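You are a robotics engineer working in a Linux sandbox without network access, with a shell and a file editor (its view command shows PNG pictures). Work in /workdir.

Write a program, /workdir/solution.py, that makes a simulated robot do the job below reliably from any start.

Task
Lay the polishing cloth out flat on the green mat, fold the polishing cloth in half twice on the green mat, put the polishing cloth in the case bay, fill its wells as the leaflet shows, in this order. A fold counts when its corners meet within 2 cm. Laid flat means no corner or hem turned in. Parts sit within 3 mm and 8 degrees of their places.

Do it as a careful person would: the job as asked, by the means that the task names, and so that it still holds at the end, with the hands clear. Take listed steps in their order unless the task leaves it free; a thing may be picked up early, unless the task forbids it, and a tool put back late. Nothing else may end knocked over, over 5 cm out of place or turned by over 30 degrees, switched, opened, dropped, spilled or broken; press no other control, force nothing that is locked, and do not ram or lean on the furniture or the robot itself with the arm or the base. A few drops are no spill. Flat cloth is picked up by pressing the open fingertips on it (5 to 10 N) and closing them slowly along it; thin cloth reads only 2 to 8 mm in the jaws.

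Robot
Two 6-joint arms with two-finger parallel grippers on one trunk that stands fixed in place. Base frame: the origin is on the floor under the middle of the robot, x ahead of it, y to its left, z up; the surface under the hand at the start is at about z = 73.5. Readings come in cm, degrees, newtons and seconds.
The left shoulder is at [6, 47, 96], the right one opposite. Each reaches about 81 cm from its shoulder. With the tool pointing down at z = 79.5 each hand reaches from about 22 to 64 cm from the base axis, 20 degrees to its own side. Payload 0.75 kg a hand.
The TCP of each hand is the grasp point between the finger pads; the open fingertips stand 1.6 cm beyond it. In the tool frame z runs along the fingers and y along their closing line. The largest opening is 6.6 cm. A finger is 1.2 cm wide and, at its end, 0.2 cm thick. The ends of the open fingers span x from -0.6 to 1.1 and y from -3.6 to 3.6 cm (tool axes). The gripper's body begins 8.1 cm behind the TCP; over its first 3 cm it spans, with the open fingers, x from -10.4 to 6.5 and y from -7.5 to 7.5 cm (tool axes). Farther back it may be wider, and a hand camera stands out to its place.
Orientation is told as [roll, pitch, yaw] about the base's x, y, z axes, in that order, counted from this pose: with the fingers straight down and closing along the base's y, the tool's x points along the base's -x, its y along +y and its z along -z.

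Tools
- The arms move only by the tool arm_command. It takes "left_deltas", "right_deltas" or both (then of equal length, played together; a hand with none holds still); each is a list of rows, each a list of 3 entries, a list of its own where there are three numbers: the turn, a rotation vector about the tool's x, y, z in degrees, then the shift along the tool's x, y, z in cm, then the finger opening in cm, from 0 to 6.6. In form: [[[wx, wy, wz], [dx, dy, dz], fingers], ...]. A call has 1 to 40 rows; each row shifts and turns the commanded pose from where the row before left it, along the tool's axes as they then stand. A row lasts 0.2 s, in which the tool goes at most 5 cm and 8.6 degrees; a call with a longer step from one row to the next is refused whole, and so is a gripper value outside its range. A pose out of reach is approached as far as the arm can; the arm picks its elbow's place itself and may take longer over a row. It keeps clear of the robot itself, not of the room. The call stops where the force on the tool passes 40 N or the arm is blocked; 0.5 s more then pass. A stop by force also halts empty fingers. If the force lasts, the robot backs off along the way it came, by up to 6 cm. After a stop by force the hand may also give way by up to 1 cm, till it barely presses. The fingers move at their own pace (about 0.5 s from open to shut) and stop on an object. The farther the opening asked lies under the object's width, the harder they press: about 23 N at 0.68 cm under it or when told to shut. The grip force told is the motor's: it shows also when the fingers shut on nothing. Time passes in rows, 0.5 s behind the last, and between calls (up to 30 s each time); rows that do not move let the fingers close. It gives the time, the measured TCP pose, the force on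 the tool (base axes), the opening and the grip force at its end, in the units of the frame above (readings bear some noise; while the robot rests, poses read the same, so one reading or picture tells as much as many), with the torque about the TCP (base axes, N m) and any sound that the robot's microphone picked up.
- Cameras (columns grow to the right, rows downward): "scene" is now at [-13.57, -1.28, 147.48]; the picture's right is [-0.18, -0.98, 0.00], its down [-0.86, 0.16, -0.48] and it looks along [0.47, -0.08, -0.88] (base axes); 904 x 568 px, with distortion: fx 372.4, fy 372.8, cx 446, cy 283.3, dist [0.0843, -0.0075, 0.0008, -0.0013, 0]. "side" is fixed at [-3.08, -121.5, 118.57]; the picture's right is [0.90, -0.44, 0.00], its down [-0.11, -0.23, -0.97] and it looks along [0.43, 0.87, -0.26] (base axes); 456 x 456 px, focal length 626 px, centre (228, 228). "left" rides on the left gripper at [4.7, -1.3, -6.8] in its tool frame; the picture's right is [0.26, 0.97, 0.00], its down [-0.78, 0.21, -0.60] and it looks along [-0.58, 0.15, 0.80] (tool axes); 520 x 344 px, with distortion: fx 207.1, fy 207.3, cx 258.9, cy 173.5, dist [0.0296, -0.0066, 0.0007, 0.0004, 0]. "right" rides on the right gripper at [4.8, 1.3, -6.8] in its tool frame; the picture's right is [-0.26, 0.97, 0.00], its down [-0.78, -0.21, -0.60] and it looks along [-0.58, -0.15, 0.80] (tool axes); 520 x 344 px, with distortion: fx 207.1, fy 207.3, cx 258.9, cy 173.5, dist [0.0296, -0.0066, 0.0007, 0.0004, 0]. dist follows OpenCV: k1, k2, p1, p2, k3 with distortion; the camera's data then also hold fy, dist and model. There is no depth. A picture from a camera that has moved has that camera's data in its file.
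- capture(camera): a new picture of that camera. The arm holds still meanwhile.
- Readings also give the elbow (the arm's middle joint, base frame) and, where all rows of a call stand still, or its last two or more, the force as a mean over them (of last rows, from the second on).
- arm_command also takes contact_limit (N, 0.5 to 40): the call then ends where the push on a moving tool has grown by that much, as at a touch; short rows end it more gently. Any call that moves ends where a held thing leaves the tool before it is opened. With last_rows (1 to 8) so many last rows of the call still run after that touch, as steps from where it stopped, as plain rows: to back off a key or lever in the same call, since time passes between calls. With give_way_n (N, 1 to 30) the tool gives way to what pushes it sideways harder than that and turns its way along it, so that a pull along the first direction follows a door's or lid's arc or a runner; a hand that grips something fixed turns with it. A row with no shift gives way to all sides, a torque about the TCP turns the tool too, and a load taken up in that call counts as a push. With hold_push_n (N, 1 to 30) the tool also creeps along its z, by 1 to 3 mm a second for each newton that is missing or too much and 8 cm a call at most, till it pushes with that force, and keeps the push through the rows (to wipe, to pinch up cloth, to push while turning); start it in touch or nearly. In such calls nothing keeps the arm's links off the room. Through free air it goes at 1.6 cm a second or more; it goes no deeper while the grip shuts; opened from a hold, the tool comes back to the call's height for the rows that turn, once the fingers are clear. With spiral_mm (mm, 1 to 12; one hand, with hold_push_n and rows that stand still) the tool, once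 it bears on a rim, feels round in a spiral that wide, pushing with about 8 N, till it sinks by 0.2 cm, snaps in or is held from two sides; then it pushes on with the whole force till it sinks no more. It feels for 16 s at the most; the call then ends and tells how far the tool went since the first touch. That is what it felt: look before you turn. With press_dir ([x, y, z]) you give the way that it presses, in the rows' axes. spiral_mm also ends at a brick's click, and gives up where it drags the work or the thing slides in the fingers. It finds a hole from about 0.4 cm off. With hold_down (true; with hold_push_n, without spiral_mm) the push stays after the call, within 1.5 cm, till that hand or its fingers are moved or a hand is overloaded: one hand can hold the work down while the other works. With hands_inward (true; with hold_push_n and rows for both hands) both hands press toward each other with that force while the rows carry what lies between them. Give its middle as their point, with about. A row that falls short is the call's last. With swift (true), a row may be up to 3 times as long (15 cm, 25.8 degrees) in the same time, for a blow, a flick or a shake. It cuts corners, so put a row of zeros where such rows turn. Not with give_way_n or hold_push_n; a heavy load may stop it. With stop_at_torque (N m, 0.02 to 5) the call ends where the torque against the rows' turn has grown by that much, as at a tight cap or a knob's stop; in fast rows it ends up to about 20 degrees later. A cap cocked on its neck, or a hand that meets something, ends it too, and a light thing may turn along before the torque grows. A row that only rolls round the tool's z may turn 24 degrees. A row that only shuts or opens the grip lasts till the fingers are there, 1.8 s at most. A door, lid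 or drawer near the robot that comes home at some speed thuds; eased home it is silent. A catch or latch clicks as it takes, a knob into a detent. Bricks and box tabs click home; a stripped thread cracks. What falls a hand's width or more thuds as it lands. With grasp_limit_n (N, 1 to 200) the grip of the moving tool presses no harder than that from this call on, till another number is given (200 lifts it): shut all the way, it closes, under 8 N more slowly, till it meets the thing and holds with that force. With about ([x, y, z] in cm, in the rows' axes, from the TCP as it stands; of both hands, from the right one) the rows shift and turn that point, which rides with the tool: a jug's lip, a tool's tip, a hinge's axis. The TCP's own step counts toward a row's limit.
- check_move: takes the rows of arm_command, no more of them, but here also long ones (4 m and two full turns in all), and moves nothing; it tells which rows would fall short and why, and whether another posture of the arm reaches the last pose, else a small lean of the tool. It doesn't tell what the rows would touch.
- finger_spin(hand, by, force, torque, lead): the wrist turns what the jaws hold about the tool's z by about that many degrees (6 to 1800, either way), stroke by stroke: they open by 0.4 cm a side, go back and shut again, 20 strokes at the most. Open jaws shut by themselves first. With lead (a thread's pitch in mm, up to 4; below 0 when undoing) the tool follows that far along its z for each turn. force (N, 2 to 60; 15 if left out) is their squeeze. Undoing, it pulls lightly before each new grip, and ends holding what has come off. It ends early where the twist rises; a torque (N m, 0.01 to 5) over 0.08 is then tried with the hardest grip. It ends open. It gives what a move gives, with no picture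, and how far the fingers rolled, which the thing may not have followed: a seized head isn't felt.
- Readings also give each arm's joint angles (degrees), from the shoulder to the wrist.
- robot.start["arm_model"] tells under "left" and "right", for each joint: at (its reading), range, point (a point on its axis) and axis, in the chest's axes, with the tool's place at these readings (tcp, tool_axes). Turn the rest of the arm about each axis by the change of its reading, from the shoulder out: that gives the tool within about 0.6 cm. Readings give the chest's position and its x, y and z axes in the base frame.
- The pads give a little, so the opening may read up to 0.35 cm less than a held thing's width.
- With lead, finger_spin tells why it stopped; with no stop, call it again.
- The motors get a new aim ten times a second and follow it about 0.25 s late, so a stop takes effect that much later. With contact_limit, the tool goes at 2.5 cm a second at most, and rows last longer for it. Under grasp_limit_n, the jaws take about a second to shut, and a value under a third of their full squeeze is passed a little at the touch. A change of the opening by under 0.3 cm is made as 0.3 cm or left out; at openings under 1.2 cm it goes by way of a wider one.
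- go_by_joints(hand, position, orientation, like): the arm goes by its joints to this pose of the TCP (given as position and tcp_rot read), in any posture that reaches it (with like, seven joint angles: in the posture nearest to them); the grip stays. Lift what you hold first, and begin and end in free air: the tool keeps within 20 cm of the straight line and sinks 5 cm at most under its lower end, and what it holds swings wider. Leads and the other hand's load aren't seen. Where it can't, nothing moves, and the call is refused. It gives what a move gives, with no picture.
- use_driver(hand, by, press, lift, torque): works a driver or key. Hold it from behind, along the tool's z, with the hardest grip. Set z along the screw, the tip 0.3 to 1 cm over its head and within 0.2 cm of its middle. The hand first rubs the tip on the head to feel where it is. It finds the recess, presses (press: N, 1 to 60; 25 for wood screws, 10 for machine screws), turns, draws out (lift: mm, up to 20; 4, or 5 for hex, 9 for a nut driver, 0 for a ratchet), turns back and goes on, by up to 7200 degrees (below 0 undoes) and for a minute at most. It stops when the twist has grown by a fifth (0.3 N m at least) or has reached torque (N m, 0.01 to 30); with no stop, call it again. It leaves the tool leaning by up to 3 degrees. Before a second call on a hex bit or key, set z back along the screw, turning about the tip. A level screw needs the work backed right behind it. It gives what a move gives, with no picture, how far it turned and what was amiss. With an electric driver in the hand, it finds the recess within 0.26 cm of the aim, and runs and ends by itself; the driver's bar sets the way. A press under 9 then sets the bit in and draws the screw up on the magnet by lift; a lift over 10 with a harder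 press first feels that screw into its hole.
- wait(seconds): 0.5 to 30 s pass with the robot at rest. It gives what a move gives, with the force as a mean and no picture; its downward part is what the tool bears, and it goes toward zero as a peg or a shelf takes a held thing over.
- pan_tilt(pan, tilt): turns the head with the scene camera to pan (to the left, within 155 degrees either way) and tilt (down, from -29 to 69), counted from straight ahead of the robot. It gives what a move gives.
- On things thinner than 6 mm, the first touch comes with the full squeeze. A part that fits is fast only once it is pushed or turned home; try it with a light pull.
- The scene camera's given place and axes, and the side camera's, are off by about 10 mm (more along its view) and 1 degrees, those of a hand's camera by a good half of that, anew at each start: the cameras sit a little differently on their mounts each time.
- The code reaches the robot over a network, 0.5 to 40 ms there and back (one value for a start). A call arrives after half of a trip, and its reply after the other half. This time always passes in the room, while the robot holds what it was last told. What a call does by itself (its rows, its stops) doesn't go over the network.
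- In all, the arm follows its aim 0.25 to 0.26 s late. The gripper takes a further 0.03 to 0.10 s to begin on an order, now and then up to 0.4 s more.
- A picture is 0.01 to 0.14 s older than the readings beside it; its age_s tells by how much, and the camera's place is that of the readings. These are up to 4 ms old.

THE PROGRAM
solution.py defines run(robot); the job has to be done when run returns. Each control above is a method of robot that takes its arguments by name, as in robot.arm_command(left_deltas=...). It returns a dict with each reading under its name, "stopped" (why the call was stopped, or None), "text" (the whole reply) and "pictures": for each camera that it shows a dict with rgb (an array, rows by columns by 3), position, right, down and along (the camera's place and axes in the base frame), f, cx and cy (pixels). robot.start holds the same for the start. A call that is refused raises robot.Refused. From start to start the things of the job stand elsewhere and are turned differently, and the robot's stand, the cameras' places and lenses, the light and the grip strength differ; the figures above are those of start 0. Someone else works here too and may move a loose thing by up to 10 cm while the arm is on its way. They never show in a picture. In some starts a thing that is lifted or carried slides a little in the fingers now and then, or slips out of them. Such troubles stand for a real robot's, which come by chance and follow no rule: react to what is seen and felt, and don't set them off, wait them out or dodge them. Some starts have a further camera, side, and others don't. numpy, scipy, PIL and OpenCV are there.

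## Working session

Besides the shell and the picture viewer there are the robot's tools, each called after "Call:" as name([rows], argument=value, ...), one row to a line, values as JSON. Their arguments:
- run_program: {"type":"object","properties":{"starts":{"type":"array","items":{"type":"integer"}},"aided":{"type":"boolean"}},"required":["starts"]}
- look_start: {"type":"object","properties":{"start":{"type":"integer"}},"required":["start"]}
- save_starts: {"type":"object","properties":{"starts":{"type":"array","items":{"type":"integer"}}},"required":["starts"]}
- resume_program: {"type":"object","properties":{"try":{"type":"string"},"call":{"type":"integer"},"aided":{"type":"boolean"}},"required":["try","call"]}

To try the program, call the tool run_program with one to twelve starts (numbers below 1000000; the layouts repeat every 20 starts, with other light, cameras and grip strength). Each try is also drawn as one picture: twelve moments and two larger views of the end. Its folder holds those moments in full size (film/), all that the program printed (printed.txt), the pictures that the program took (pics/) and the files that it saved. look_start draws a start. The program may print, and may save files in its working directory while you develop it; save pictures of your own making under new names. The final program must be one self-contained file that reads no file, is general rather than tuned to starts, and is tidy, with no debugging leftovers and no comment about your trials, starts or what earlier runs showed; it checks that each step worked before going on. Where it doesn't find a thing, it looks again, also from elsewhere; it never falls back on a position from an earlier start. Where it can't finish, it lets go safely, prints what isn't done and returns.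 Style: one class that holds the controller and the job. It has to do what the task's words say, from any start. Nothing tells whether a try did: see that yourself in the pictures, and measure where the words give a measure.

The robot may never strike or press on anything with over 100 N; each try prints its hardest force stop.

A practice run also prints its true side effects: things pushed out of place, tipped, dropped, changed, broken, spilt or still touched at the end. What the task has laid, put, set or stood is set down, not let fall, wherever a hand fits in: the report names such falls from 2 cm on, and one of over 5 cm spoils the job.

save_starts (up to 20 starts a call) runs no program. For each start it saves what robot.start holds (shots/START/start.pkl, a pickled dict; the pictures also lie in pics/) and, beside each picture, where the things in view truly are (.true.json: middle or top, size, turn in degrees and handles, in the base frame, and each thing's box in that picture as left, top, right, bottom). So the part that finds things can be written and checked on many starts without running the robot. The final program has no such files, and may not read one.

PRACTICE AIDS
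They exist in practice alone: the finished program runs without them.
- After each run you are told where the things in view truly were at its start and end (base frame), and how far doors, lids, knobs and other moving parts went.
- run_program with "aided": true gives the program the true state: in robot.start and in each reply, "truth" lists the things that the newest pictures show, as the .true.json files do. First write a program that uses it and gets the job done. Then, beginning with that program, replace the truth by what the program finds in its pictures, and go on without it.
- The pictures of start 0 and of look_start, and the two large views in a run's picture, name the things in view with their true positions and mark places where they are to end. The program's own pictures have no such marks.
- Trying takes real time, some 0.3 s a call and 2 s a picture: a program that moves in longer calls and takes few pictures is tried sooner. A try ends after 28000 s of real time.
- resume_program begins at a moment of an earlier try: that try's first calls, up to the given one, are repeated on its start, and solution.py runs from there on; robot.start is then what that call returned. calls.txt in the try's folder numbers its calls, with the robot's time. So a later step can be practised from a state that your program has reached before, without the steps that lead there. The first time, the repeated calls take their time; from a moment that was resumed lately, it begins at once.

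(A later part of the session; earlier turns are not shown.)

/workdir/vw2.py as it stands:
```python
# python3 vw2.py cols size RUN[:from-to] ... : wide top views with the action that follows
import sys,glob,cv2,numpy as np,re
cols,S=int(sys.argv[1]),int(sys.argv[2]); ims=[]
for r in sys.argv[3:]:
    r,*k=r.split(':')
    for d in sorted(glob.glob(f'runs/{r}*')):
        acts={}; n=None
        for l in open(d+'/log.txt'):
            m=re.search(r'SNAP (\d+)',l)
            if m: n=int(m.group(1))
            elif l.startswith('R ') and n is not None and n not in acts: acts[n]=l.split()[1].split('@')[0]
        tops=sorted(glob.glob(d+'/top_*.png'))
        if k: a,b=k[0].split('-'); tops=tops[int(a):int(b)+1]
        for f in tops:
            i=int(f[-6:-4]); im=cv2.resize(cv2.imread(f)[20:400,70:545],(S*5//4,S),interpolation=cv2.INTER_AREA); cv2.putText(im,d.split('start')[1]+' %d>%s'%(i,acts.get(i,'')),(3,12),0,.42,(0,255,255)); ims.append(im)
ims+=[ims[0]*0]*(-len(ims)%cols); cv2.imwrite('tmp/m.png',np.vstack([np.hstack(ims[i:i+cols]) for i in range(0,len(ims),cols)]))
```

```bash
cd /workdir && cat dev.py tmp/exp_full.py tmp/ed.py rs.sh lg2.sh; cat tmp/t5.py
```

```text
import glob,sys,time,pickle
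_src=''.join(open(f).read() for f in sorted(glob.glob('/workdir/src/[0-9]*.py')))
exec(compile(_src,'/workdir/tmp/all.py','exec'))
try: open('/workdir/tmp/all.py','w').write(_src)
except OSError: pass
np.set_printoptions(precision=2,suppress=True,linewidth=200)
def rpy(R): return Rotation.from_matrix(R@TOOL_DOWN).as_euler('xyz',degrees=True)
import builtins
def print(*a,**k):
    with open('log.txt','a') as f: builtins.print(*a,**k,file=f)
class Spy:
    """Robot wrapper that keeps the truth and prints stops."""
    def __init__(s,robot):
        s.r=robot; s.start=robot.start; s.Refused=robot.Refused; s.truth=robot.start.get('truth'); s.n=0; s.clock=0
    def __getattr__(s,name):
        def call(**kw):
            r=getattr(s.r,name)(**kw); s.n+=1; s.clock=r.get('clock',s.clock)
            if name=='capture' and 'truth' in r: s.truth=r['truth']
            if r.get('stopped'): print(f'  [{s.n}] STOP',r['stopped'][:160])
            if name=='arm_command':
                for l in r['text'].split('\n'):
                    if not l.startswith(('left_','right_','clock','chest','head','left joints allow','right joints allow','truth','stops so far')) and not r.get('stopped') and l.strip(): print(f'  [{s.n}] TEXT',l[:250])
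            return r
        return call
class Dev(Job):
    def __init__(s,robot):
        super().__init__(Spy(robot)); s.k=0
    def thing(s,name):
        for t in s.robot.truth or []:
            if t['name']==name: return t
    def show(s,h,tag=''):
        r=s.reading; p,R=s.pose(h); a,B=s.aim(h)
        print(f"[{s.robot.n}] {tag} t={r['clock']} {h} aim {a} {rpy(B).round()} off {p-a} F {r[h+'_ft_force']} op {r[h+'_opening']} gf {r[h+'_grip_force']}")
    def offset(s):
        t=s.thing('green mat'); return s.mat-np.array(t['top']) if t else np.zeros(3)
    def corners(s):
        t=s.thing('polishing cloth'); return t and np.array(t['own_corners'])+s.offset()
    def topview(s,cam,x0=-26,x1=24,y0=-44,y1=46,res=0.125,z=73.8):
        X=np.stack(np.meshgrid(np.arange(x1,x0,-res)+s.mat[0],np.arange(y1,y0,-res)+s.mat[1],[z],indexing='ij'),-1)[:,:,0]
        im=np.clip(s.sample(cam['rgb'],s.project(cam,X)),0,255).astype(np.uint8)[...,::-1].copy()
        return im,lambda p:(int((s.mat[1]+y1-p[1])/res),int((s.mat[0]+x1-p[0])/res))
    def snap(s,tag,cam=None,marks=()):
        cam=cam or s.look('scene'); im,px=s.topview(cam); c=s.corners(); t=s.thing('polishing cloth')
        if c is not None:
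            for i,p in enumerate(c): cv2.circle(im,px(p),2,(255,0,0),-1); cv2.putText(im,str(i),px(p),0,.5,(255,255,255))
            print(f'[{s.robot.n}] SNAP {s.k} {tag} t={s.robot.clock}',(c-s.mat).round(1).tolist(),'top',t['top_z'],'open',t['lies_open'])
        for p,d in marks: cv2.circle(im,px(p),5,(0,255,255) if d<1.2 else (0,0,255),1)
        cv2.putText(im,f'{s.k} {tag}',(3,16),0,.6,(0,255,255),2); cv2.imwrite(f'top_{s.k:02d}.png',im)
        pickle.dump((tag,dict(cam,rgb=np.clip(cam['rgb'],0,255).astype(np.uint8)),s.mat,s.mat_axes,c,t),open(f'snap_{s.k:02d}.pkl','wb')); s.k+=1
        pickle.dump(({k:v for k,v in s.__dict__.items() if k!='robot' and not callable(v)},s.robot.n,s.robot.truth),open(f'state_{s.k-1:02d}.pkl','wb'))
        return cam
    @classmethod
    def restore(cls,robot,folder,k):
        s=cls.__new__(cls); d,n,t=pickle.load(open(f'/workdir/runs/{folder}/state_{k:02d}.pkl','rb')); s.__dict__.update(dict(dict(places={},seated=[],case=None,case_axes=np.eye(3),held=None,lean=0,lowest_at=None,true_corner=False),**d)); s.robot=Spy(robot); s.robot.n=n; s.robot.truth=t
        for h in HANDS:
            if norm(s.pose(h)[0]-s.aim(h)[0])>3: s.command[h]=s.read_tcp(h)
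        return s
    def setup(s):
        s.park(); assert s.calibrate_head()
        for h in HANDS: assert s.calibrate_arm(h); print(h,s.mount[h][0]-s.told_mount[h][0],[e for _,e in s.arm_errors[h]])
        print('mat',s.mat,rotvec(s.mat_axes),'offset',s.offset(),'head',s.head_error,s.gains)
    def side(s,tag):
        try: cv2.imwrite(f'side_{tag}.png',np.asarray(s.robot.capture(camera='side')['pictures']['side']['rgb'])[...,::-1])
        except Exception as e: pass
    def trace(s,tag,hands):
        r=s.reading
        print(f"[{s.robot.n}] {tag} t={r['clock']}",*[f"| {h[0]} at {(s.pose(h)[0]-s.mat).round(1)} lag {(s.aim(h)[0]-s.pose(h)[0]).round(1)} yaw {yaw_of(s.pose(h)[1]):.0f} lean {np.degrees(np.arccos(-s.pose(h)[1][2,2])):.0f} F {r[h+'_ft_force']} op {r[h+'_opening']} gf {r[h+'_grip_force']}" for h in hands])
        if tag in ('hang',): s.side(f'{s.robot.n:03d}')
    def see_cloth(s):
        s.park(); cam=s.look('scene'); look=s.look; park=s.park
        s.look=lambda n:cam; s.park=lambda:None
        try: r=super().see_cloth()
        finally: del s.look, s.park
        s.snap('see',cam,[(k['tip'],s.corner_doubt(k)) for k in r['corners']] if r else ())
        if r: print('    area %.0f sides %.1f %.1f over %.1f'%(r['area'],*r['sides'],s.overhang(r)),*[f"| {(k['tip']-s.mat)[:2].round(1)} y{k['yaw']:.0f} a{k['angle']:.0f} b{k['blunt']:.1f} r{k['runs'][0]:.0f},{k['runs'][1]:.0f} d{s.corner_doubt(k):.1f}" for k in r['corners'][:4]])
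        return r
    def shot(s,h,tag,centre=None,half=55,zoom=3):
        """Upright close-up from a hand's camera, saved as cu_NN.png."""
        cam=s.look(h); c=s.project(cam,s.pose(h)[0] if centre is None else centre)
        im=cv2.getRectSubPix(np.clip(255*(cam['rgb']/255)**0.7,0,255).astype(np.uint8),(2*half,2*half),tuple(np.clip(c,0,519).astype(float)))[::-1,::-1,::-1]
        im=cv2.resize(im,(250,250),interpolation=cv2.INTER_CUBIC); cv2.putText(im,tag,(3,14),0,.45,(0,255,255))
        cv2.imwrite(f'cu_{len(glob.glob("cu_*.png")):02d}.png',im)
    def look_away(s):
        s.park(); s.robot.pan_tilt(pan=150,tilt=-20)
def variant():
    import os
    n=len(glob.glob('/workdir/tmp/var_*')); open(f'/workdir/tmp/var_{n}','w').close(); return n
def near(cs,p): return min(cs,key=lambda k:norm((k['tip']-p)[:2]))
def view(s,name,tag,centre,half=14):
    """Crop of half cm round a point from any camera, saved as a close-up."""
    cam=s.camera_of(s.robot.capture(camera=name)['pictures'][name]) if name=='side' else s.look(name)
    c=s.project(cam,centre); n=int(cam['lens'][0,0]*half/((centre-cam['at'])@cam['axes'][:,2]))
    im=cv2.getRectSubPix(np.clip(255*(cam['rgb']/255)**0.8,0,255).astype(np.uint8),(2*n,2*n),tuple(c.astype(float)))[...,::-1]
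    if name in HANDS: im=im[::-1,::-1]
    im=cv2.resize(im,(250,250),interpolation=cv2.INTER_CUBIC); cv2.putText(im,tag,(3,14),0,.45,(0,255,255))
    cv2.imwrite(f'cu_{len(glob.glob("cu_*.png")):02d}.png',im)
def spread(s):
    c=s.corners(); print('SPREAD 3d %.2f 2d %.2f'%(norm(c[:,None]-c[None]).max(),norm((c[:,None]-c[None])[...,:2]).max()))
def truth(s):
    s.robot.capture(camera='scene'); return s.corners()
def save_pic(s,cam,tag):
    pickle.dump((dict(cam,rgb=np.clip(cam['rgb'],0,255).astype(np.uint8)),s.mat,s.mat_axes,s.corners(),s.reading[cam['name']+'_opening'] if cam['name'] in HANDS else 0),open(f'pic_{tag}.pkl','wb'))
def _debug(s,name,tag):
    cam=s.last_camera; im=np.clip(255*(cam['rgb']/255)**0.8,0,255).astype(np.uint8)[...,::-1].copy(); im=cv2.resize(im,None,fx=2,fy=2,interpolation=cv2.INTER_CUBIC)
    dot=lambda P,c:[cv2.circle(im,tuple((q*2+.5).round().astype(int).tolist()),0,c,-1) for q in np.clip(s.project(cam,P),-9,999)]
    for e in s.case_edges(cam): dot(e[0],(0,255,255))
    p,R=s.pose_behind(cam); f,a=p+R@s.held[0],R@s.held[1]; ring=np.array([turn(a*t)@unit(np.cross(a,vec(1,0,0))) for t in range(0,360,10)])
    for z,r,_ in PARTS[name]['rings']: dot(f+a*z+ring*r,(255,0,255))
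    im=im[::-1,::-1][190:,330:730].copy(); cv2.putText(im,name+' '+tag,(3,14),0,.5,(0,255,255)); cv2.imwrite(f'cu_{len(glob.glob("cu_*.png")):02d}.png',im)
    pickle.dump((name,tag,dict(cam,rgb=np.clip(cam['rgb'],0,255).astype(np.uint8)),{k:v for k,v in s.__dict__.items() if k not in('robot','last_camera') and not callable(v)}),open(f'dbg_{len(glob.glob("dbg_*.pkl")):02d}.pkl','wb'))
Dev.debug=_debug
def parts_truth(s):
    s.robot.capture(camera='scene'); c=s.thing('optics care case')
    print('case',c and (c['centre'],c['yaw']),*[(t['name'][:7],(np.array(t['centre'])-(c['centre'] if c else 0))[:2].round(1).tolist(),t['foot_top_z'][0],t['tilt']) for t in s.robot.truth if t['name'] in ('lens spray','dust blower','swab tube','dusting brush','grease pot','colour filter')])
def jac(s,h):
    m=s.robot.start['arm_model'][h]; q=np.array(s.reading[h+'_joint angles'])-m['at']; R=np.eye(3); t=np.zeros(3); cols=[]; p=s.read_tcp(h)[0]-s.robot.start['chest position']
    for i in range(7):
        a=R@np.array(m['axis'][i],float); o=R@np.array(m['point'][i],float)+t
        if i!=2: cols.append(np.r_[np.cross(a,p-o)*np.pi/180,a])
        D=turn(a*q[i]); R=D@R; t=D@(t-o)+o
    return np.array(cols).T
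_play=Job.play
def play(s,rows,**o):
    r=_play(s,rows,**o)
    if getattr(s,'jlog',None) is not None:
        h='right'; p,R=s.read_tcp(h); c,C=s.command[h]; J=jac(s,h)
        s.jlog.append((s.robot.n,np.array(s.reading[h+'_joint angles'])[[0,1,3,4,5,6]],np.linalg.solve(J,np.r_[c-p,rotvec(C@R.T)]),J,p,R,s.reading[h+'_ft_force']))
    return r
Dev.play=play
import os
START=int(os.getcwd().split('start')[-1]) if 'start' in os.getcwd() else int(os.environ.get('START',0))
def report(s,tag,sight):
    c=s.corners(); c=c[np.argsort([heading(p-c.mean(0))%360 for p in c])]
    print('R',tag,'a%.0f'%sight['area'],'lnrf',norm(np.roll(c,-1,0)-c).round(1),'diag',norm(c[:2]-c[2:]).round(1),'z',(c[:,2]-MAT_Z).round(1),'top %.1f'%(s.thing('polishing cloth')['top_z']-MAT_Z),'over %.1f'%s.overhang(sight),'#%d'%(s.k-1))
def hems(s,tag=''):
    c=s.corners(); c=c[np.argsort([wrap(heading(p-c.mean(0))+45) for p in c])]
    print('HEMS',tag,'near right far left',norm(np.roll(c,-1,0)-c).round(1),'z',(c[:,2]-MAT_Z).round(1),'x',(c[:,0]-s.mat[0]).round(1))
def strip_report(s,sight):
    c=s.corners(); c=c[np.argsort(c[:,1])]; out=[]
    for pair in (c[2:],c[:2]):
        lo,hi=pair[np.argsort(pair[:,2])]; out.append((hi-lo).round(1))
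    print('R fold1 top-lower left',out[0],'right',out[1],'hem',(c.mean(0)-s.mat).round(1),'sides',np.round(sight['sides'],1),'#%d'%(s.k-1))
def square_report(s,across):
    c=s.corners(); d=(c-c.mean(0))@turn(UP*across)
    print('R square along',d[:,0].round(1),'out',d[:,1].round(1),'z',(c[:,2]-MAT_Z).round(1),'SPREAD %.2f'%norm(c[:,None]-c[None]).max(),'#%d'%(s.k-1))
import sys; sys.path.insert(0,'/workdir')
from dev import *
from dev import print
import traceback
class X(Dev):
    LIMIT=620
    across=0
    def see_cloth(s):
        if s.robot.clock>s.LIMIT and len(s.done)<2: raise RuntimeError('time')
        s.sight=super().see_cloth(); return s.sight
    def is_flat(s,sight,lenience=0):
        r=super().is_flat(sight,lenience)
        if r: report(s,'flat %s'%r,sight)
        return r
    def draw_out(s,sight,f): print('R draw'); return super().draw_out(sight,f)
    def unfold(s,sight): print('R unfold'); return super().unfold(sight)
    def lay_out(s,c,way): r=super().lay_out(c,way); print('R','AB'[int(way>0)]+('' if r else '-fail')+'@%.0f'%s.robot.clock); return r
    def pull_corners(s,sight): print('R pull'); return super().pull_corners(sight)
    def attempt(s,step,sight):
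        res=[]; r=super().attempt(lambda x:res.append(step(x)),sight); n=step.__name__
        print('R',n,res[0],r and 'a%.0f %s'%(r['area'],np.round(r['sides'],1)),'t=%.0f'%s.robot.clock)
        if s.corners() is None: return r
        if n=='fold_once' and r: strip_report(s,r)
        if n=='fold_again' and res[0]: square_report(s,s.across)
        return r
    def cloth_in_bay(s):
        r=super().cloth_in_bay(); s.snap('bay'); s.bay(r); return r
    def bay(s,r):
        c=s.corners(); b=s.in_case(*BAY[:2])
        if c is not None: print('R bay',r,((c-b)@s.case_axes)[:,:2].mean(0).round(1),'z',(c[:,2]-FLOOR_Z).round(1),'SPREAD %.2f'%norm(c[:,None]-c[None]).max())
    def fill_well(s,name):
        s.LIMIT=1e9; t=s.robot.clock; r=super().fill_well(name); s.park(); cam=s.snap(name)
        foot,like=s.search_part(cam,s.colour_maps(cam),name,s.seat(name)+grid(2.5,2.5,0.25))
        c=s.thing('optics care case'); ts=[t for t in s.robot.truth if t['name']==(name if 'filter' not in name else 'colour filter')]
        tt=min(ts,key=lambda t:norm((np.array(t['centre'])+s.offset()-s.seat(name))[:2])) if ts else None
        print('R part',name,r,'%.0fs'%(s.robot.clock-t),'true foot',tt and (tt['foot_top_z'][0],tt['tilt']),'seen',(foot-s.seat(name))[:2].round(1),'%.2f'%like)
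        return r
def run(robot):
    s=Dev(robot); s.__class__=X
    try:
        s.work(); s.park(); s.snap('end'); s.bay('end'); parts_truth(s)
    except Exception: print(traceback.format_exc())
    finally: s.held=None; s.look_away()
def sub(p,a,b,n=1):
    p={'H':'src/00_head.py','A':'src/10_arms.py','C':'src/20_cams.py','CS':'src/30_cloth_sight.py','CH':'src/40_cloth_hand.py','FL':'src/45_flat.py','FO':'src/50_fold.py','S':'src/60_parts_sight.py','P':'src/70_parts.py','J':'src/90_job.py'}.get(p,p)
    t=open(p).read(); assert t.count(a)==n,(p,a,t.count(a)); open(p,'w').write(t.replace(a,b))
def put(p,name,text):
    """Replace the method name (with its decorator) by text."""
    import re
    p={'H':'src/00_head.py','A':'src/10_arms.py','C':'src/20_cams.py','CS':'src/30_cloth_sight.py','CH':'src/40_cloth_hand.py','FL':'src/45_flat.py','FO':'src/50_fold.py','S':'src/60_parts_sight.py','P':'src/70_parts.py','J':'src/90_job.py'}.get(p,p)
    t=open(p).read(); m=re.search(r'(    @staticmethod\n)?    def %s\(.*?(?=\n\n    (?:def |@|# -)|\Z)'%name,t,re.S); assert m,name
    new=t[:m.start()]+text.strip('\n')+t[m.end():] if text.strip() else t[:m.start()].rstrip('\n')+t[m.end():]
    open(p,'w').write(new.rstrip('\n')+'\n')
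#!/bin/bash
for d in runs/$1*; do echo "== ${d#runs/} L$((${d##*start}%20))"; grep -E '^R |Error' $d/log.txt | sed 's/^R //; s/  */ /g; s/\[ /[/g; s/ diag [^z]*z/ z/; s/top-lower //; s/ lnrf.* top / top /; s/ t=/@/; s/draw 1.1/draw/' | cut -c1-${2:-130} | awk '/^(draw|pull|A[-@]|B[-@]|fold_once|unfold|flat)/{printf "%s; ",$0; next}{print}'; echo "stops: force $(grep -c 'STOP.*force' $d/log.txt) left $(grep -c 'STOP.*left the' $d/log.txt) short $(grep -c 'short by' $d/log.txt)"; done
#!/bin/bash
cat runs/$1*/log.txt | grep -v '^    area' | sed 's/ F \[[^]]*\]//g; s/ gf [0-9.]*//g; s/ t=[0-9.]*//; s/  */ /g' | cut -c1-${2:-200}
import re,glob,numpy as np,sys
rows=[]
pat=re.compile(r'\| (\w) at \[([^\]]*)\] lag \[([^\]]*)\] yaw (-?\d+) lean (\d+) F \[([^\]]*)\] op ([\d.-]+)')
for f in sorted(sum([glob.glob('runs/%s*/log.txt'%r) for r in sys.argv[1:]],[])):
    L=open(f).read().splitlines(); kind='corner'; down=None; stop=''
    for l in L:
        if ' edge ' in l: kind='side'
        if ' width ' in l: kind='strip'
        if 'SNAP' in l: kind='corner'
        if 'down off' in l: down=pat.findall(l); stop=''
        if 'STOP' in l: stop+='F' if 'force' in l else 'L'
        if '] pinch' in l and down:
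            for d,u in zip(down,pat.findall(l)):
                v=lambda s:np.array(s.replace(',',' ').split(),float)
                rows.append((kind,d[0],v(d[2])[2],v(d[5])[2],int(d[4]),float(d[6]),float(u[6]),stop,f[5:17],v(d[1])))
            down=None
for kind in ('corner','side','strip'):
    R=[r for r in rows if r[0]==kind]; print(kind,len(R),'fail',sum(r[6]<0.05 for r in R),'force stops',sum('F' in r[7] for r in R))
    for name,i,edges in (('lag',2,(-9,-1.8,-1.5,-1.2,-1.0,-0.8,9)),('F',3,(-9,11,12.5,14,16,18,99)),('lean',4,(-1,5,15,25,99))):
        print('  ',name,*['%s..%s: %d/%d'%(a,b,sum(r[6]<0.05 for r in R if a<r[i]<=b),sum(a<r[i]<=b for r in R)) for a,b in zip(edges,edges[1:])],sep=' | ')
```

```bash
cd /workdir && ./rs.sh 102 150
```

```text
== 102_start500 L0
draw; A@92; pull; pull; flat True a856 top 0.6 over -1.4 #4; fold_once True a441 [15. 30.1]@180; fold1 left [0.1 0.2 0.2] right [0.3 -0.6 0.7] hem [-3.4 0.1 0.3] sides [15. 30.1] #5
fold_again True a228 [15.4 15.5]@232
square along [0.1 -0.4 0.1 0.2] out [0.5 -0.2 -0.2 -0.2] z [0.5 0.3 0.1 0.7] SPREAD 0.88 #6
stow_cloth True None@286
bay False [4.3 6.4] z [0.5 0.3 0.1 0.5] SPREAD 2.39
bay end [4.3 6.4] z [0.5 0.3 0.1 0.5] SPREAD 2.39
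stops: force 0 left 0 short 0
== 102_start501 L1
draw; A@93; pull; pull; B@192; pull; pull; pull; draw; B@337; A@387; pull; draw; A@501; pull; pull; flat True a864 top 1.0 over 0.0 #16; fold_once True a445 [15.4 30.4]@600; fold1 left [0. 0.5 0.1] right [-0.3 0.1 0.3] hem [-3.6 -2.4 0.3] sides [15.4 30.4] #17
 if s.robot.clock>s.LIMIT and len(s.done)<2: raise RuntimeError('time')
RuntimeError: time
stops: force 2 left 0 short 0
== 102_start503 L3
draw; A@95; B@141; pull; flat True a876 top 1.0 over -1.2 #4; fold_once True a443 [15. 30.6]@202; fold1 left [0.8 0.4 0.2] right [-0.2 -0.7 0.1] hem [-3.8 0.2 0.5] sides [15. 30.6] #5
fold_again True a215 [15.2 15.2]@257
square along [-0.1 -0.4 0.3 0.2] out [0.2 -0.2 -0.2 0.1] z [1.3 0.2 0.3 1.2] SPREAD 1.24 #6
unfold; B@330; A@386; B@430; A@483; B@526; pull; pull; pull; A@642;  if s.robot.clock>s.LIMIT and len(s.done)<2: raise RuntimeError('time')
RuntimeError: time
stops: force 2 left 0 short 0
== 102_start505 L5
draw; A@109; draw; A@189; draw; A@272; B@327; draw; draw; A-fail@440; draw; A@554; draw; A-fail@596; draw;  if s.robot.clock>s.LIMIT and len(s.done)<2: raise RuntimeError('time')
RuntimeError: time
stops: force 0 left 2 short 0
== 102_start507 L7
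draw; A@90; pull; flat True a867 top 1.2 over -0.6 #3; fold_once True a443 [15. 30.3]@154; fold1 left [0. 0.5 0.4] right [0.1 -0.2 0.5] hem [-3.6 -0.9 0.3] sides [15. 30.3] #4
fold_again True a206 [14.9 15.2]@208
square along [1.5 0.3 -3.2 1.4] out [0.1 -0.1 1.3 -1.3] z [0.4 0.2 0.1 0.8] SPREAD 5.35 #5
unfold; A@292; B@333; A@373; pull; B@444; draw; A@535; pull; B@611; pull;  if s.robot.clock>s.LIMIT and len(s.done)<2: raise RuntimeError('time')
RuntimeError: time
stops: force 1 left 0 short 0
== 102_start509 L9
draw; A-fail@73; draw; A-fail@164; draw; A-fail@220; draw; A@298; B-fail@309; A-fail@318; draw; B@411; A@490; B@554; A@600; pull;  if s.robot.clock>s.LIMIT and len(s.done)<2: raise RuntimeError('time')
RuntimeError: time
stops: force 3 left 0 short 0
== 102_start510 L10
draw; A@94; pull; pull; flat True a855 top 1.8 over -2.1 #4; fold_once False a796 [29. 30.]@180; fold1 left [-28.8 1.2 0. ] right [-25.3 0.9 0.1] hem [-0.1 0.7 0.2] sides [29. 30.] #5
pull; pull; flat True a858 top 1.5 over -1.1 #8; fold_once False a787 [28.5 30.1]@259; fold1 left [-28.1 0.7 0. ] right [-25.3 0.4 0.1] hem [2.9 1. 0.2] sides [28.5 30.1] #9
pull; pull; pull; B@381; pull; pull; flat True a877 top 0.9 over -2.7 #16; fold_once True a453 [15.5 30.5]@470; fold1 left [0.1 0.3 0.2] right [0.2 0.1 0.8] hem [-0. -2.1 0.5] sides [15.5 30.5] #17
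fold_again True a240 [16.1 17.4]@526
square along [2. -1.2 -0.9 0.1] out [0.3 -0.4 -0.6 0.8] z [0.4 0.2 0.1 0.2] SPREAD 3.26 #18
unfold; A-fail@568; draw; A-fail@645;  if s.robot.clock>s.LIMIT and len(s.done)<2: raise RuntimeError('time')
RuntimeError: time
stops: force 0 left 2 short 0
== 102_start512 L12
draw; A@97; pull; flat True a865 top 1.2 over -0.6 #3; fold_once True a444 [15.2 30.4]@160; fold1 left [0. 0.6 0.3] right [0.3 0. 0.4] hem [-3.6 -1.8 0.3] sides [15.2 30.4] #4
fold_again True a239 [15.7 16. ]@213
square along [0.5 -0.2 -0.1 -0.2] out [0.3 -0.6 -0.3 0.6] z [0.5 0.3 0.1 0.7] SPREAD 1.27 #5
stow_cloth False a239 [15.7 16. ]@220
bay False [-11.5 45.2] z [0.3 0.1 -0.1 0.5] SPREAD 1.27
stow_cloth False a239 [15.7 16. ]@228
bay False [-11.5 45.3] z [0.3 0.1 -0.1 0.5] SPREAD 1.27
stow_cloth False a239 [15.7 16. ]@236
bay False [-11.4 45.3] z [0.3 0.1 -0.1 0.5] SPREAD 1.27
unfold; A-fail@305; A@396; B@457; A@501; B@542; pull; pull; draw; A@679; B@722; pull; pull; flat True a850 top 1.7 over -0.4 #24;  if s.robot.clock>s.LIMIT and len(s.done)<2: raise RuntimeError('time')
RuntimeError: time
stops: force 2 left 1 short 0
== 102_start513 L13
draw; A@92; pull; pull; pull; B@228; pull; A@298; pull; flat True a878 top 0.6 over 0.8 #9; fold_once False a803 [28. 30.1]@355; fold1 left [-27.4 -0.9 0.4] right [25.7 0.6 0. ] hem [-3.7 -0.2 0.2] sides [28. 30.1] #10
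pull; B@422; A@466; pull; pull; flat True a858 top 1.7 over -1.0 #16; fold_once False a280 [18.1 24.2]@566; fold1 left [-5.7 -2.6 1.6] right [0.9 0. 0.2] hem [-9.2 6.1 1.7] sides [18.1 24.2] #17
A@607; B@656;  if s.robot.clock>s.LIMIT and len(s.done)<2: raise RuntimeError('time')
RuntimeError: time
stops: force 0 left 2 short 0
== 102_start514 L14
draw; A@94; pull; pull; pull; flat True a851 top 1.5 over -0.6 #5; fold_once True a440 [15. 30.5]@224; fold1 left [0. 0.2 0.2] right [0.1 -0.4 0.6] hem [-3.6 -2.2 0.3] sides [15. 30.5] #6
fold_again True a225 [15.2 15.6]@278
square along [-0. -0. 0.6 -0.6] out [0.2 -0.4 -0.4 0.5] z [0.4 0.3 0.1 0.5] SPREAD 1.54 #7
stow_cloth True None@310
bay True [3.6 7.8] z [0.5 0.3 0.1 0.5] SPREAD 1.36
part dust blower True 98s true foot (73.9, 0) seen [0.1 -0.1] 0.71
part lens spray True 54s true foot (73.9, 0) seen [0.1 -0.1] 0.69
part dusting brush True 51s true foot (73.9, 0) seen [0.5 -0.1] 0.47
part swab tube True 45s true foot (73.9, 0) seen [0.1 0.1] 0.70
part grease pot True 55s true foot (73.9, 0) seen [-3.2 -3.3] 0.36
part green filter True 40s true foot (73.9, 0) seen [1.3 -0.7] 0.73
part red filter True 40s true foot (73.9, 0) seen [1.3 -0.6] 0.74
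bay end [3.6 7.9] z [0.5 0.3 0.1 0.6] SPREAD 1.31
stops: force 0 left 0 short 0
== 102_start515 L15
draw; A@95; pull; pull; flat True a856 top 1.1 over -1.1 #4; fold_once False a813 [28.9 30.7]@187; fold1 left [-24.9 0.2 0. ] right [28.4 -0.1 0.7] hem [-2.5 3. 0.3] sides [28.9 30.7] #5
pull; pull; B@278; pull; A@350; B@391; A@441; pull; pull; pull; B@576; draw; A-fail@619; draw;  if s.robot.clock>s.LIMIT and len(s.done)<2: raise RuntimeError('time')
RuntimeError: time
stops: force 2 left 0 short 0
== 102_start517 L17
draw; B@89; A@129; B-fail@163; A-fail@198; draw; draw; B@371; draw; A@460; pull; flat True a855 top 1.5 over -2.4 #11; fold_once False a808 [29.8 30.1]@521; fold1 left [-24.6 4.7 0.5] right [28.3 -2.8 0.2] hem [0.9 0.7 0.7] sides [29.8 30.1] #12
pull; A@600; pull;  if s.robot.clock>s.LIMIT and len(s.done)<2: raise RuntimeError('time')
RuntimeError: time
stops: force 1 left 0 short 0
```

```bash
cd /workdir && for s in 507 510; do echo == $s; grep -n -A22 'far .* scene' runs/102_start$s/log.txt | grep -v '    area' | sed 's/ gf [0-9.]*//g; s/ t=[0-9.]*//; s/  */ /g' | cut -c1-290 | head -24; done
```

```text
== 507
51:[121] far right scene [-3.16 -0.84 0.1 ] [-17.75 -1.24 0.1 ]
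52-[136] slid 2.3,13 2.2,6 1.1,6 0.7,7 0.4,6 0.3,7 | r at [-6.5 -0.9 0.3] lag [-2.8 1.3 -1.1] yaw -0 lean 6 F [13.9, 6.6, 8.4] op 4.65
53-[136] slid [-2.24 -0.04 -0.03]
54-[140] hem [-3.4 -0.85 0.1 ] fold [-17.89 -1.25 0.1 ] width 14.49
55-[148] miss [array([-0.2 , 0.08]), array([-0.15, 0.06])]
56-[149] miss [array([0.01, 0.28]), array([-0.15, 0.08])]
57-[150] down off [array([-0.02, 0.01, 0.06]), array([ 0.15, -0.07, 0.1 ])] | r at [-3.5 -0.8 0.2] lag [-0.5 0.3 -1.4] yaw 1 lean 2 F [-9.9, -10.8, 14.8] op 4.36 | l at [-16.9 -1.3 0.4] lag [-0.1 0.5 -1.4] yaw 2 lean 27 F [-5.9, 12.6, 13.0] op 4.39
58-[153] pinch | r at [-3.9 -1.4 1. ] lag [0.4 0.5 1.7] yaw 1 lean 2 F [-1.7, -1.3, -5.3] op 0.2 | l at [-16.9 -0.6 1.6] lag [-0.2 -0.7 1.3] yaw 2 lean 26 F [0.6, 0.7, -7.1] op 0.2
59-[153] apart 3.2 | l at [-16.9 -0.6 1.6] lag [-0.2 -0.7 1.3] yaw 2 lean 26 F [0.6, 0.7, -7.1] op 0.2 | r at [-3.9 -1.4 1. ] lag [0.4 0.5 1.7] yaw 1 lean 2 F [-1.7, -1.3, -5.3] op 0.2
60-[153] R square at [-9. -4.01 0. ] -15 cost 11 rolls [12. 30.]
61-[158] laid | l at [-15.4 -2.3 1.3] lag [-0.6 -0.2 -0.3] yaw -18 lean 29 F [-1.0, 4.2, 3.6] op 0.2 | r at [-2.5 -5.8 1.4] lag [0.4 0. 0.9] yaw -15 lean 30 F [7.2, 5.9, -7.4] op 0.2
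62-[163] SNAP 5 see [[1.3, 6.6, 0.4], [0.1, 6.7, 0.2], [-3.0, 9.0, 0.1], [0.8, 5.3, 0.8]] top 76.8 open 0.25
64-R fold_again True a206 [14.9 15.2]
65-R square along [ 1.5 0.3 -3.2 1.4] out [ 0.1 -0.1 1.3 -1.3] z [0.4 0.2 0.1 0.8] SPREAD 5.35 #5
66-R unfold
67-[176] miss [array([-0.24, 0.29])]
68-[176] down off [array([ 0.24, -0.29, 0.77])] | l at [-0.5 4.9 0.8] lag [-1. 1. -2.8] yaw 8 lean 36 F [1.4, -4.6, 17.6] op 4.55
69-[179] pinch | l at [-1. 4.9 2.1] lag [0.3 0.2 0.5] yaw 8 lean 33 F [-8.3, 11.4, 0.5] op 0.23
70-[181] dragged | l at [-12.7 -1.2 0.9] lag [-0.3 0.2 -0.6] yaw -135 lean 8 F [1.2, -1.2, 2.6] op 0.2
71-[186] SNAP 6 see [[0.9, 21.2, 0.3], [-0.2, 21.8, -0.1], [-2.5, 18.9, 0.0], [-13.3, -2.5, 0.1]] top 77.7 open 0.47
73-[186] flat? area 393 hems [30.1 19.3 32.6 18.7] angles [90. 90. 90. 38.] blunt [0.7 4. 4. 1.5] over 10.9
== 510
148:[389] far left scene [ 0.62 -1.95 0.1 ] [-14.6 -2.18 0.1 ]
149-[403] slid 2.3,16 2.2,10 1.1,10 0.7,10 0.5,9 | l at [-3.4 -2.2 0.3] lag [-2.4 -0.8 -1.6] yaw 2 lean 2 F [0.3, 7.3, 11.0] op 4.61
150-[403] slid [-2.63 -0.18 -0. ]
151-[407] hem [ 0.17 -1.96 0.1 ] fold [-14.56 -2.17 0.1 ] width 14.72
152-[415] miss [array([ 0.24, -0. ]), array([ 0.02, -0.24])]
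153-[416] miss [array([0.02, 0.23]), array([ 0.07, -0.03])]
154-[417] down off [array([-0.02, -0.16, 0.06]), array([-0.08, 0.04, 0.24])] | l at [ 0. -2.1 0.2] lag [-0.2 0.3 -1.5] yaw 1 lean 0 F [-7.7, 6.7, 13.5] op 4.26 | r at [-13.8 -2.1 0.6] lag [-0.1 -0.4 -1.6] yaw 1 lean 27 F [-6.2, -13.3, 12.8] op 4.33
155-[420] pinch | l at [-0.1 -1.8 1.7] lag [ 0.1 -0.2 1. ] yaw 0 lean 1 F [12.6, -12.7, -5.1] op 0.15 | r at [-13.6 -2.9 1.4] lag [-0.1 0.7 1.5] yaw 1 lean 26 F [0.7, 4.5, -5.4] op 0.2
156-[420] apart 3.4 | l at [-0.1 -1.8 1.7] lag [ 0.1 -0.2 1. ] yaw 0 lean 1 F [12.6, -12.7, -5.1] op 0.15 | r at [-13.6 -2.9 1.4] lag [-0.1 0.7 1.5] yaw 1 lean 26 F [0.7, 4.5, -5.4] op 0.2
157-[420] R square at [-3. -2. 0.] 30 cost 10 rolls [ 9. 21.]
158-[425] laid | l at [3. 1.4 1. ] lag [-0.4 -0.1 -0. ] yaw 30 lean 9 F [9.1, -7.1, 0.8] op 0.15 | r at [-9.1 -5.6 1.3] lag [0.3 0.1 0.7] yaw 25 lean 33 F [4.8, 10.1, -6.3] op 0.18
159-[430] SNAP 18 see [[-1.7, 13.8, 0.4], [-4.1, 11.6, 0.2], [-3.7, 11.6, 0.1], [-3.6, 13.3, 0.2]] top 77.1 open 0.28
161-R fold_again True a240 [16.1 17.4]
162-R square along [ 2. -1.2 -0.9 0.1] out [ 0.3 -0.4 -0.6 0.8] z [0.4 0.2 0.1 0.2] SPREAD 3.26 #18
163-R unfold
164-[441] miss [array([-0.21, 0.1 ])]
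165-[441] down off [array([ 0.21, -0.1 , 0.44])] | l at [-2.9 10.4 0.4] lag [-0.6 0.2 -1.3] yaw -119 lean 1 F [-5.6, 4.8, 14.4] op 4.59
166-[444] pinch | l at [-3.4 10.8 1.8] lag [ 0.3 -0.3 0.8] yaw -119 lean 1 F [-0.5, -0.8, -5.6] op 0.32
167-[446] dragged | l at [-10.1 -11.1 0.6] lag [-1.1 -0.9 -0.3] yaw 162 lean 1 F [-6.4, 14.4, 5.9] op 0.34
168-[451] SNAP 19 see [[-8.0, -13.0, 0.3], [-3.7, 12.5, 0.1], [-4.8, 10.4, 0.6], [-8.3, -11.5, 1.3]] top 77.9 open 0.22
170-[451] flat? area 214 hems [23.2 10.2 23.4 10.9] angles [114. 85. 90. 78.] blunt [0.5 0.4 4. 0.1] over -6.0
```

```bash
cd /workdir && grep -h -E 'R square at|R square along|\] pinch.*\| . at.*\| . at.*XX' runs/10[012]*/log.txt | sed 's/ t=[0-9.]*//; s/  */ /g' | cut -c1-150; ls runs | tail -40 | tr '\n' ' '
```

```text
R square along [ 0.7 -0.7 -0.5 0.3] out [ 14.4 -14.1 -14.2 14. ] z [0.1 0.1 0.3 0.4] SPREAD 28.63 #1
[179] R square at [-6.01 -3.99 0. ] 0 cost 3 rolls [0. 0.]
R square along [ 2.2 0.4 -1.6 -1. ] out [ 0.6 -1. 0.6 -0.1] z [0.1 0.1 0.1 0.5] SPREAD 3.80 #1
[176] R square at [-9.02 -1.9 0. ] 0 cost 14 rolls [-6. 18.]
R square along [ 0.1 -0.4 0.1 0.2] out [ 0.5 -0.2 -0.2 -0.2] z [0.5 0.3 0.1 0.7] SPREAD 0.88 #6
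[495] R square at [-1.49 -2. 0. ] 45 cost 12 rolls [ 6. 27.]
[192] R square at [-9.03 -1.84 0. ] 0 cost 11 rolls [ 3. 18.]
R square along [-0.1 -0.4 0.3 0.2] out [ 0.2 -0.2 -0.2 0.1] z [1.3 0.2 0.3 1.2] SPREAD 1.24 #6
[153] R square at [-9. -4.01 0. ] -15 cost 11 rolls [12. 30.]
R square along [ 1.5 0.3 -3.2 1.4] out [ 0.1 -0.1 1.3 -1.3] z [0.4 0.2 0.1 0.8] SPREAD 5.35 #5
[420] R square at [-3. -2. 0.] 30 cost 10 rolls [ 9. 21.]
R square along [ 2. -1.2 -0.9 0.1] out [ 0.3 -0.4 -0.6 0.8] z [0.4 0.2 0.1 0.2] SPREAD 3.26 #18
[153] R square at [-1.5 0. 0. ] 45 cost 13 rolls [ 3. 33.]
R square along [ 0.5 -0.2 -0.1 -0.2] out [ 0.3 -0.6 -0.3 0.6] z [0.5 0.3 0.1 0.7] SPREAD 1.27 #5
[202] R square at [-6.08 -5.92 0. ] 15 cost 10 rolls [12. 12.]
R square along [-0. -0. 0.6 -0.6] out [ 0.2 -0.4 -0.4 0.5] z [0.4 0.3 0.1 0.5] SPREAD 1.54 #7
095_start441 095_start442 095_start443 095_start444 095_start445 095_start447 095_start448 095_start449 095_start452 095_start454 095_start458 096_start461 096_start463 096_start464 096_start465 096_start467 096_start474 096_start480 096_start482 096_start488 096_start491 096_start496 096_start499 097_start480 098_start427 099_start427 100_start427 101_start427 102_start500 102_start501 102_start503 102_start505 102_start507 102_start509 102_start510 102_start512 102_start513 102_start514 102_start515 102_start517 
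```

```bash
cd /workdir && python3 vw2.py 4 380 102_start507:4-5 102_start510:17-18 102_start500:6-8 102_start514:7-8 && echo ok
```

```text
ok
```

View /workdir/tmp/m.png

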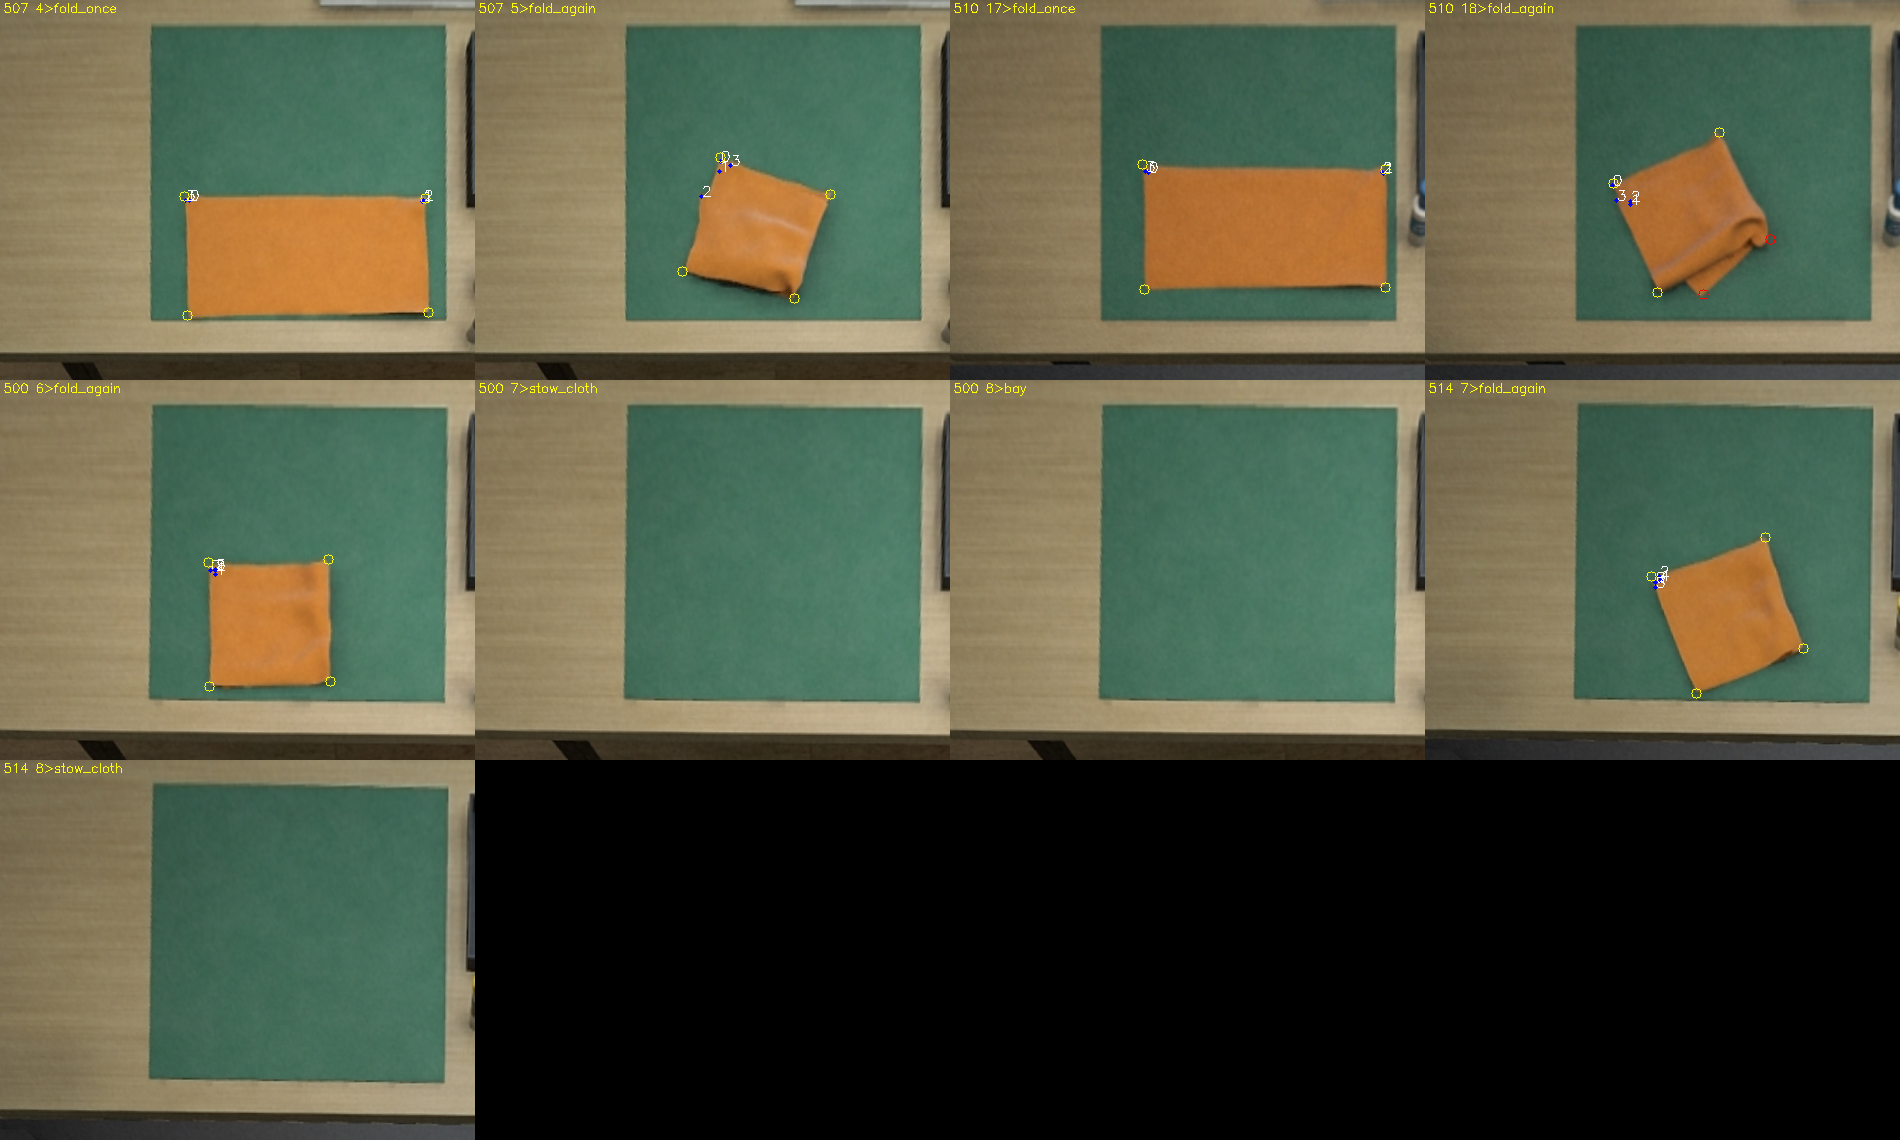

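```bash
cd /workdir && for f in $(grep -l -E 'R bay|stow' runs/0[6-9]*/log.txt runs/1*/log.txt); do echo "$f: $(grep -E 'SPREAD' $f | sed 's/.*\(square\|bay\).*SPREAD/\1/; s/#.*//' | tr '\n' ' ')"; done | cut -c1-150; grep -n -B14 -A6 'R stow_cloth True' runs/102_start500/log.txt | grep -v '    area' | sed 's/ gf [0-9.]*//g; s/ t=[0-9.]*//; s/  */ /g' | cut -c1-250
```

```text
runs/093_start400/log.txt: square 5.74  bay 4.54 t=279 
runs/093_start402/log.txt: square 2.01  bay 1.70 t=256 
runs/093_start404/log.txt: square 1.98  bay 1.49 t=633 
runs/093_start406/log.txt: square 1.10  bay 2.79 t=289 
runs/093_start408/log.txt: square 2.93  bay 1.79 t=270 
runs/093_start430/log.txt: square 1.39  bay 1.27 t=439 
runs/093_start438/log.txt: square 1.57  bay 1.41 t=549 
runs/096_start463/log.txt: square 13.10  bay 17.93 
runs/096_start464/log.txt: square 4.07  bay 3.86 
runs/096_start467/log.txt: square 3.67  bay 6.00 
runs/096_start482/log.txt: square 4.49  bay 5.28 
runs/096_start488/log.txt: square 2.41  square 4.32  bay 4.78 
runs/096_start496/log.txt: square 4.50  bay 5.63 
runs/102_start500/log.txt: square 0.88  bay 2.39 bay 2.39 
runs/102_start512/log.txt: square 1.27  bay 1.27 bay 1.27 bay 1.27 
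runs/102_start514/log.txt: square 1.54  bay 1.36 bay 1.31 
79-[188] green filter 0.97 [ -2.21 -55.7 -0.2 ]
80-[188] red filter 0.83 [-14.54 -44.13 -0.2 ]
81-[190] case seen 287 change [ 0.15 -0.99 0.25 1.45 0.53 0.59]
82-[202] miss [array([-0.16, -0.48])]
83-[202] down off [array([0.16, 0.48, 0.26])] | r at [-8.4 -2.7 0.5] lag [-0.1 -0.4 -1.3] yaw 1 lean 18 F [-10.1, -16.3, 13.0] op 2.55
84-[205] pinch | r at [-8.6 -3.3 1.3] lag [0.1 0.2 1.5] yaw 1 lean 17 F [11.1, 18.6, -6.4] op 0.0
85-[216] miss [array([-0.13, -0.14])]
86-[216] down off [array([0.13, 0.14, 0.27])] | r at [-8.4 -3.2 0.5] lag [-0.4 -0.2 -1.2] yaw 1 lean 18 F [-8.1, -13.0, 12.4] op 2.96
87-[219] pinch | r at [-9. -3.9 1.1] lag [0.4 0.6 1.7] yaw 1 lean 17 F [-0.4, 0.1, -5.3] op 0.0
88-[231] miss [array([-0.3 , -0.45])]
89-[231] down off [array([0.3 , 0.45, 0.24])] | r at [-8.3 -2.7 0.5] lag [-0.7 -0.2 -1.5] yaw 1 lean 19 F [-8.6, -14.5, 14.5] op 3.33
90-[234] pinch | r at [-8.9 -3.6 0.9] lag [0.4 0.5 2. ] yaw 1 lean 17 F [-0.7, -0.8, -5.9] op 0.3
91-[236] laid | r at [ 6.1 -38.2 1.7] lag [ 0.2 -0.6 1.1] yaw 1 lean 0 F [15.5, 5.9, -5.9] op 0.26
92-[240] SNAP 7 see [[9.2, -24.3, 0.7], [8.7, -24.7, 0.5], [9.1, -24.3, 0.3], [10.7, -26.0, 0.7]] top 76.9 open 0.25
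93:R stow_cloth True None
94-[242] case 0.97 seen 271 [ 5.06 -36.19 2. ] yaw -0.3
95-[242] dust blower 0.77 [ -9.94 -33.05 -0.2 ]
96-[242] lens spray 0.81 [-18.69 -33.71 -0.2 ]
97-[242] dusting brush 0.63 [ -8.92 -39.56 -0.2 ]
98-[242] swab tube 0.78 [-17.94 -23.14 -0.2 ]
99-[242] grease pot 0.91 [-10.03 -26.57 -0.2 ]
```

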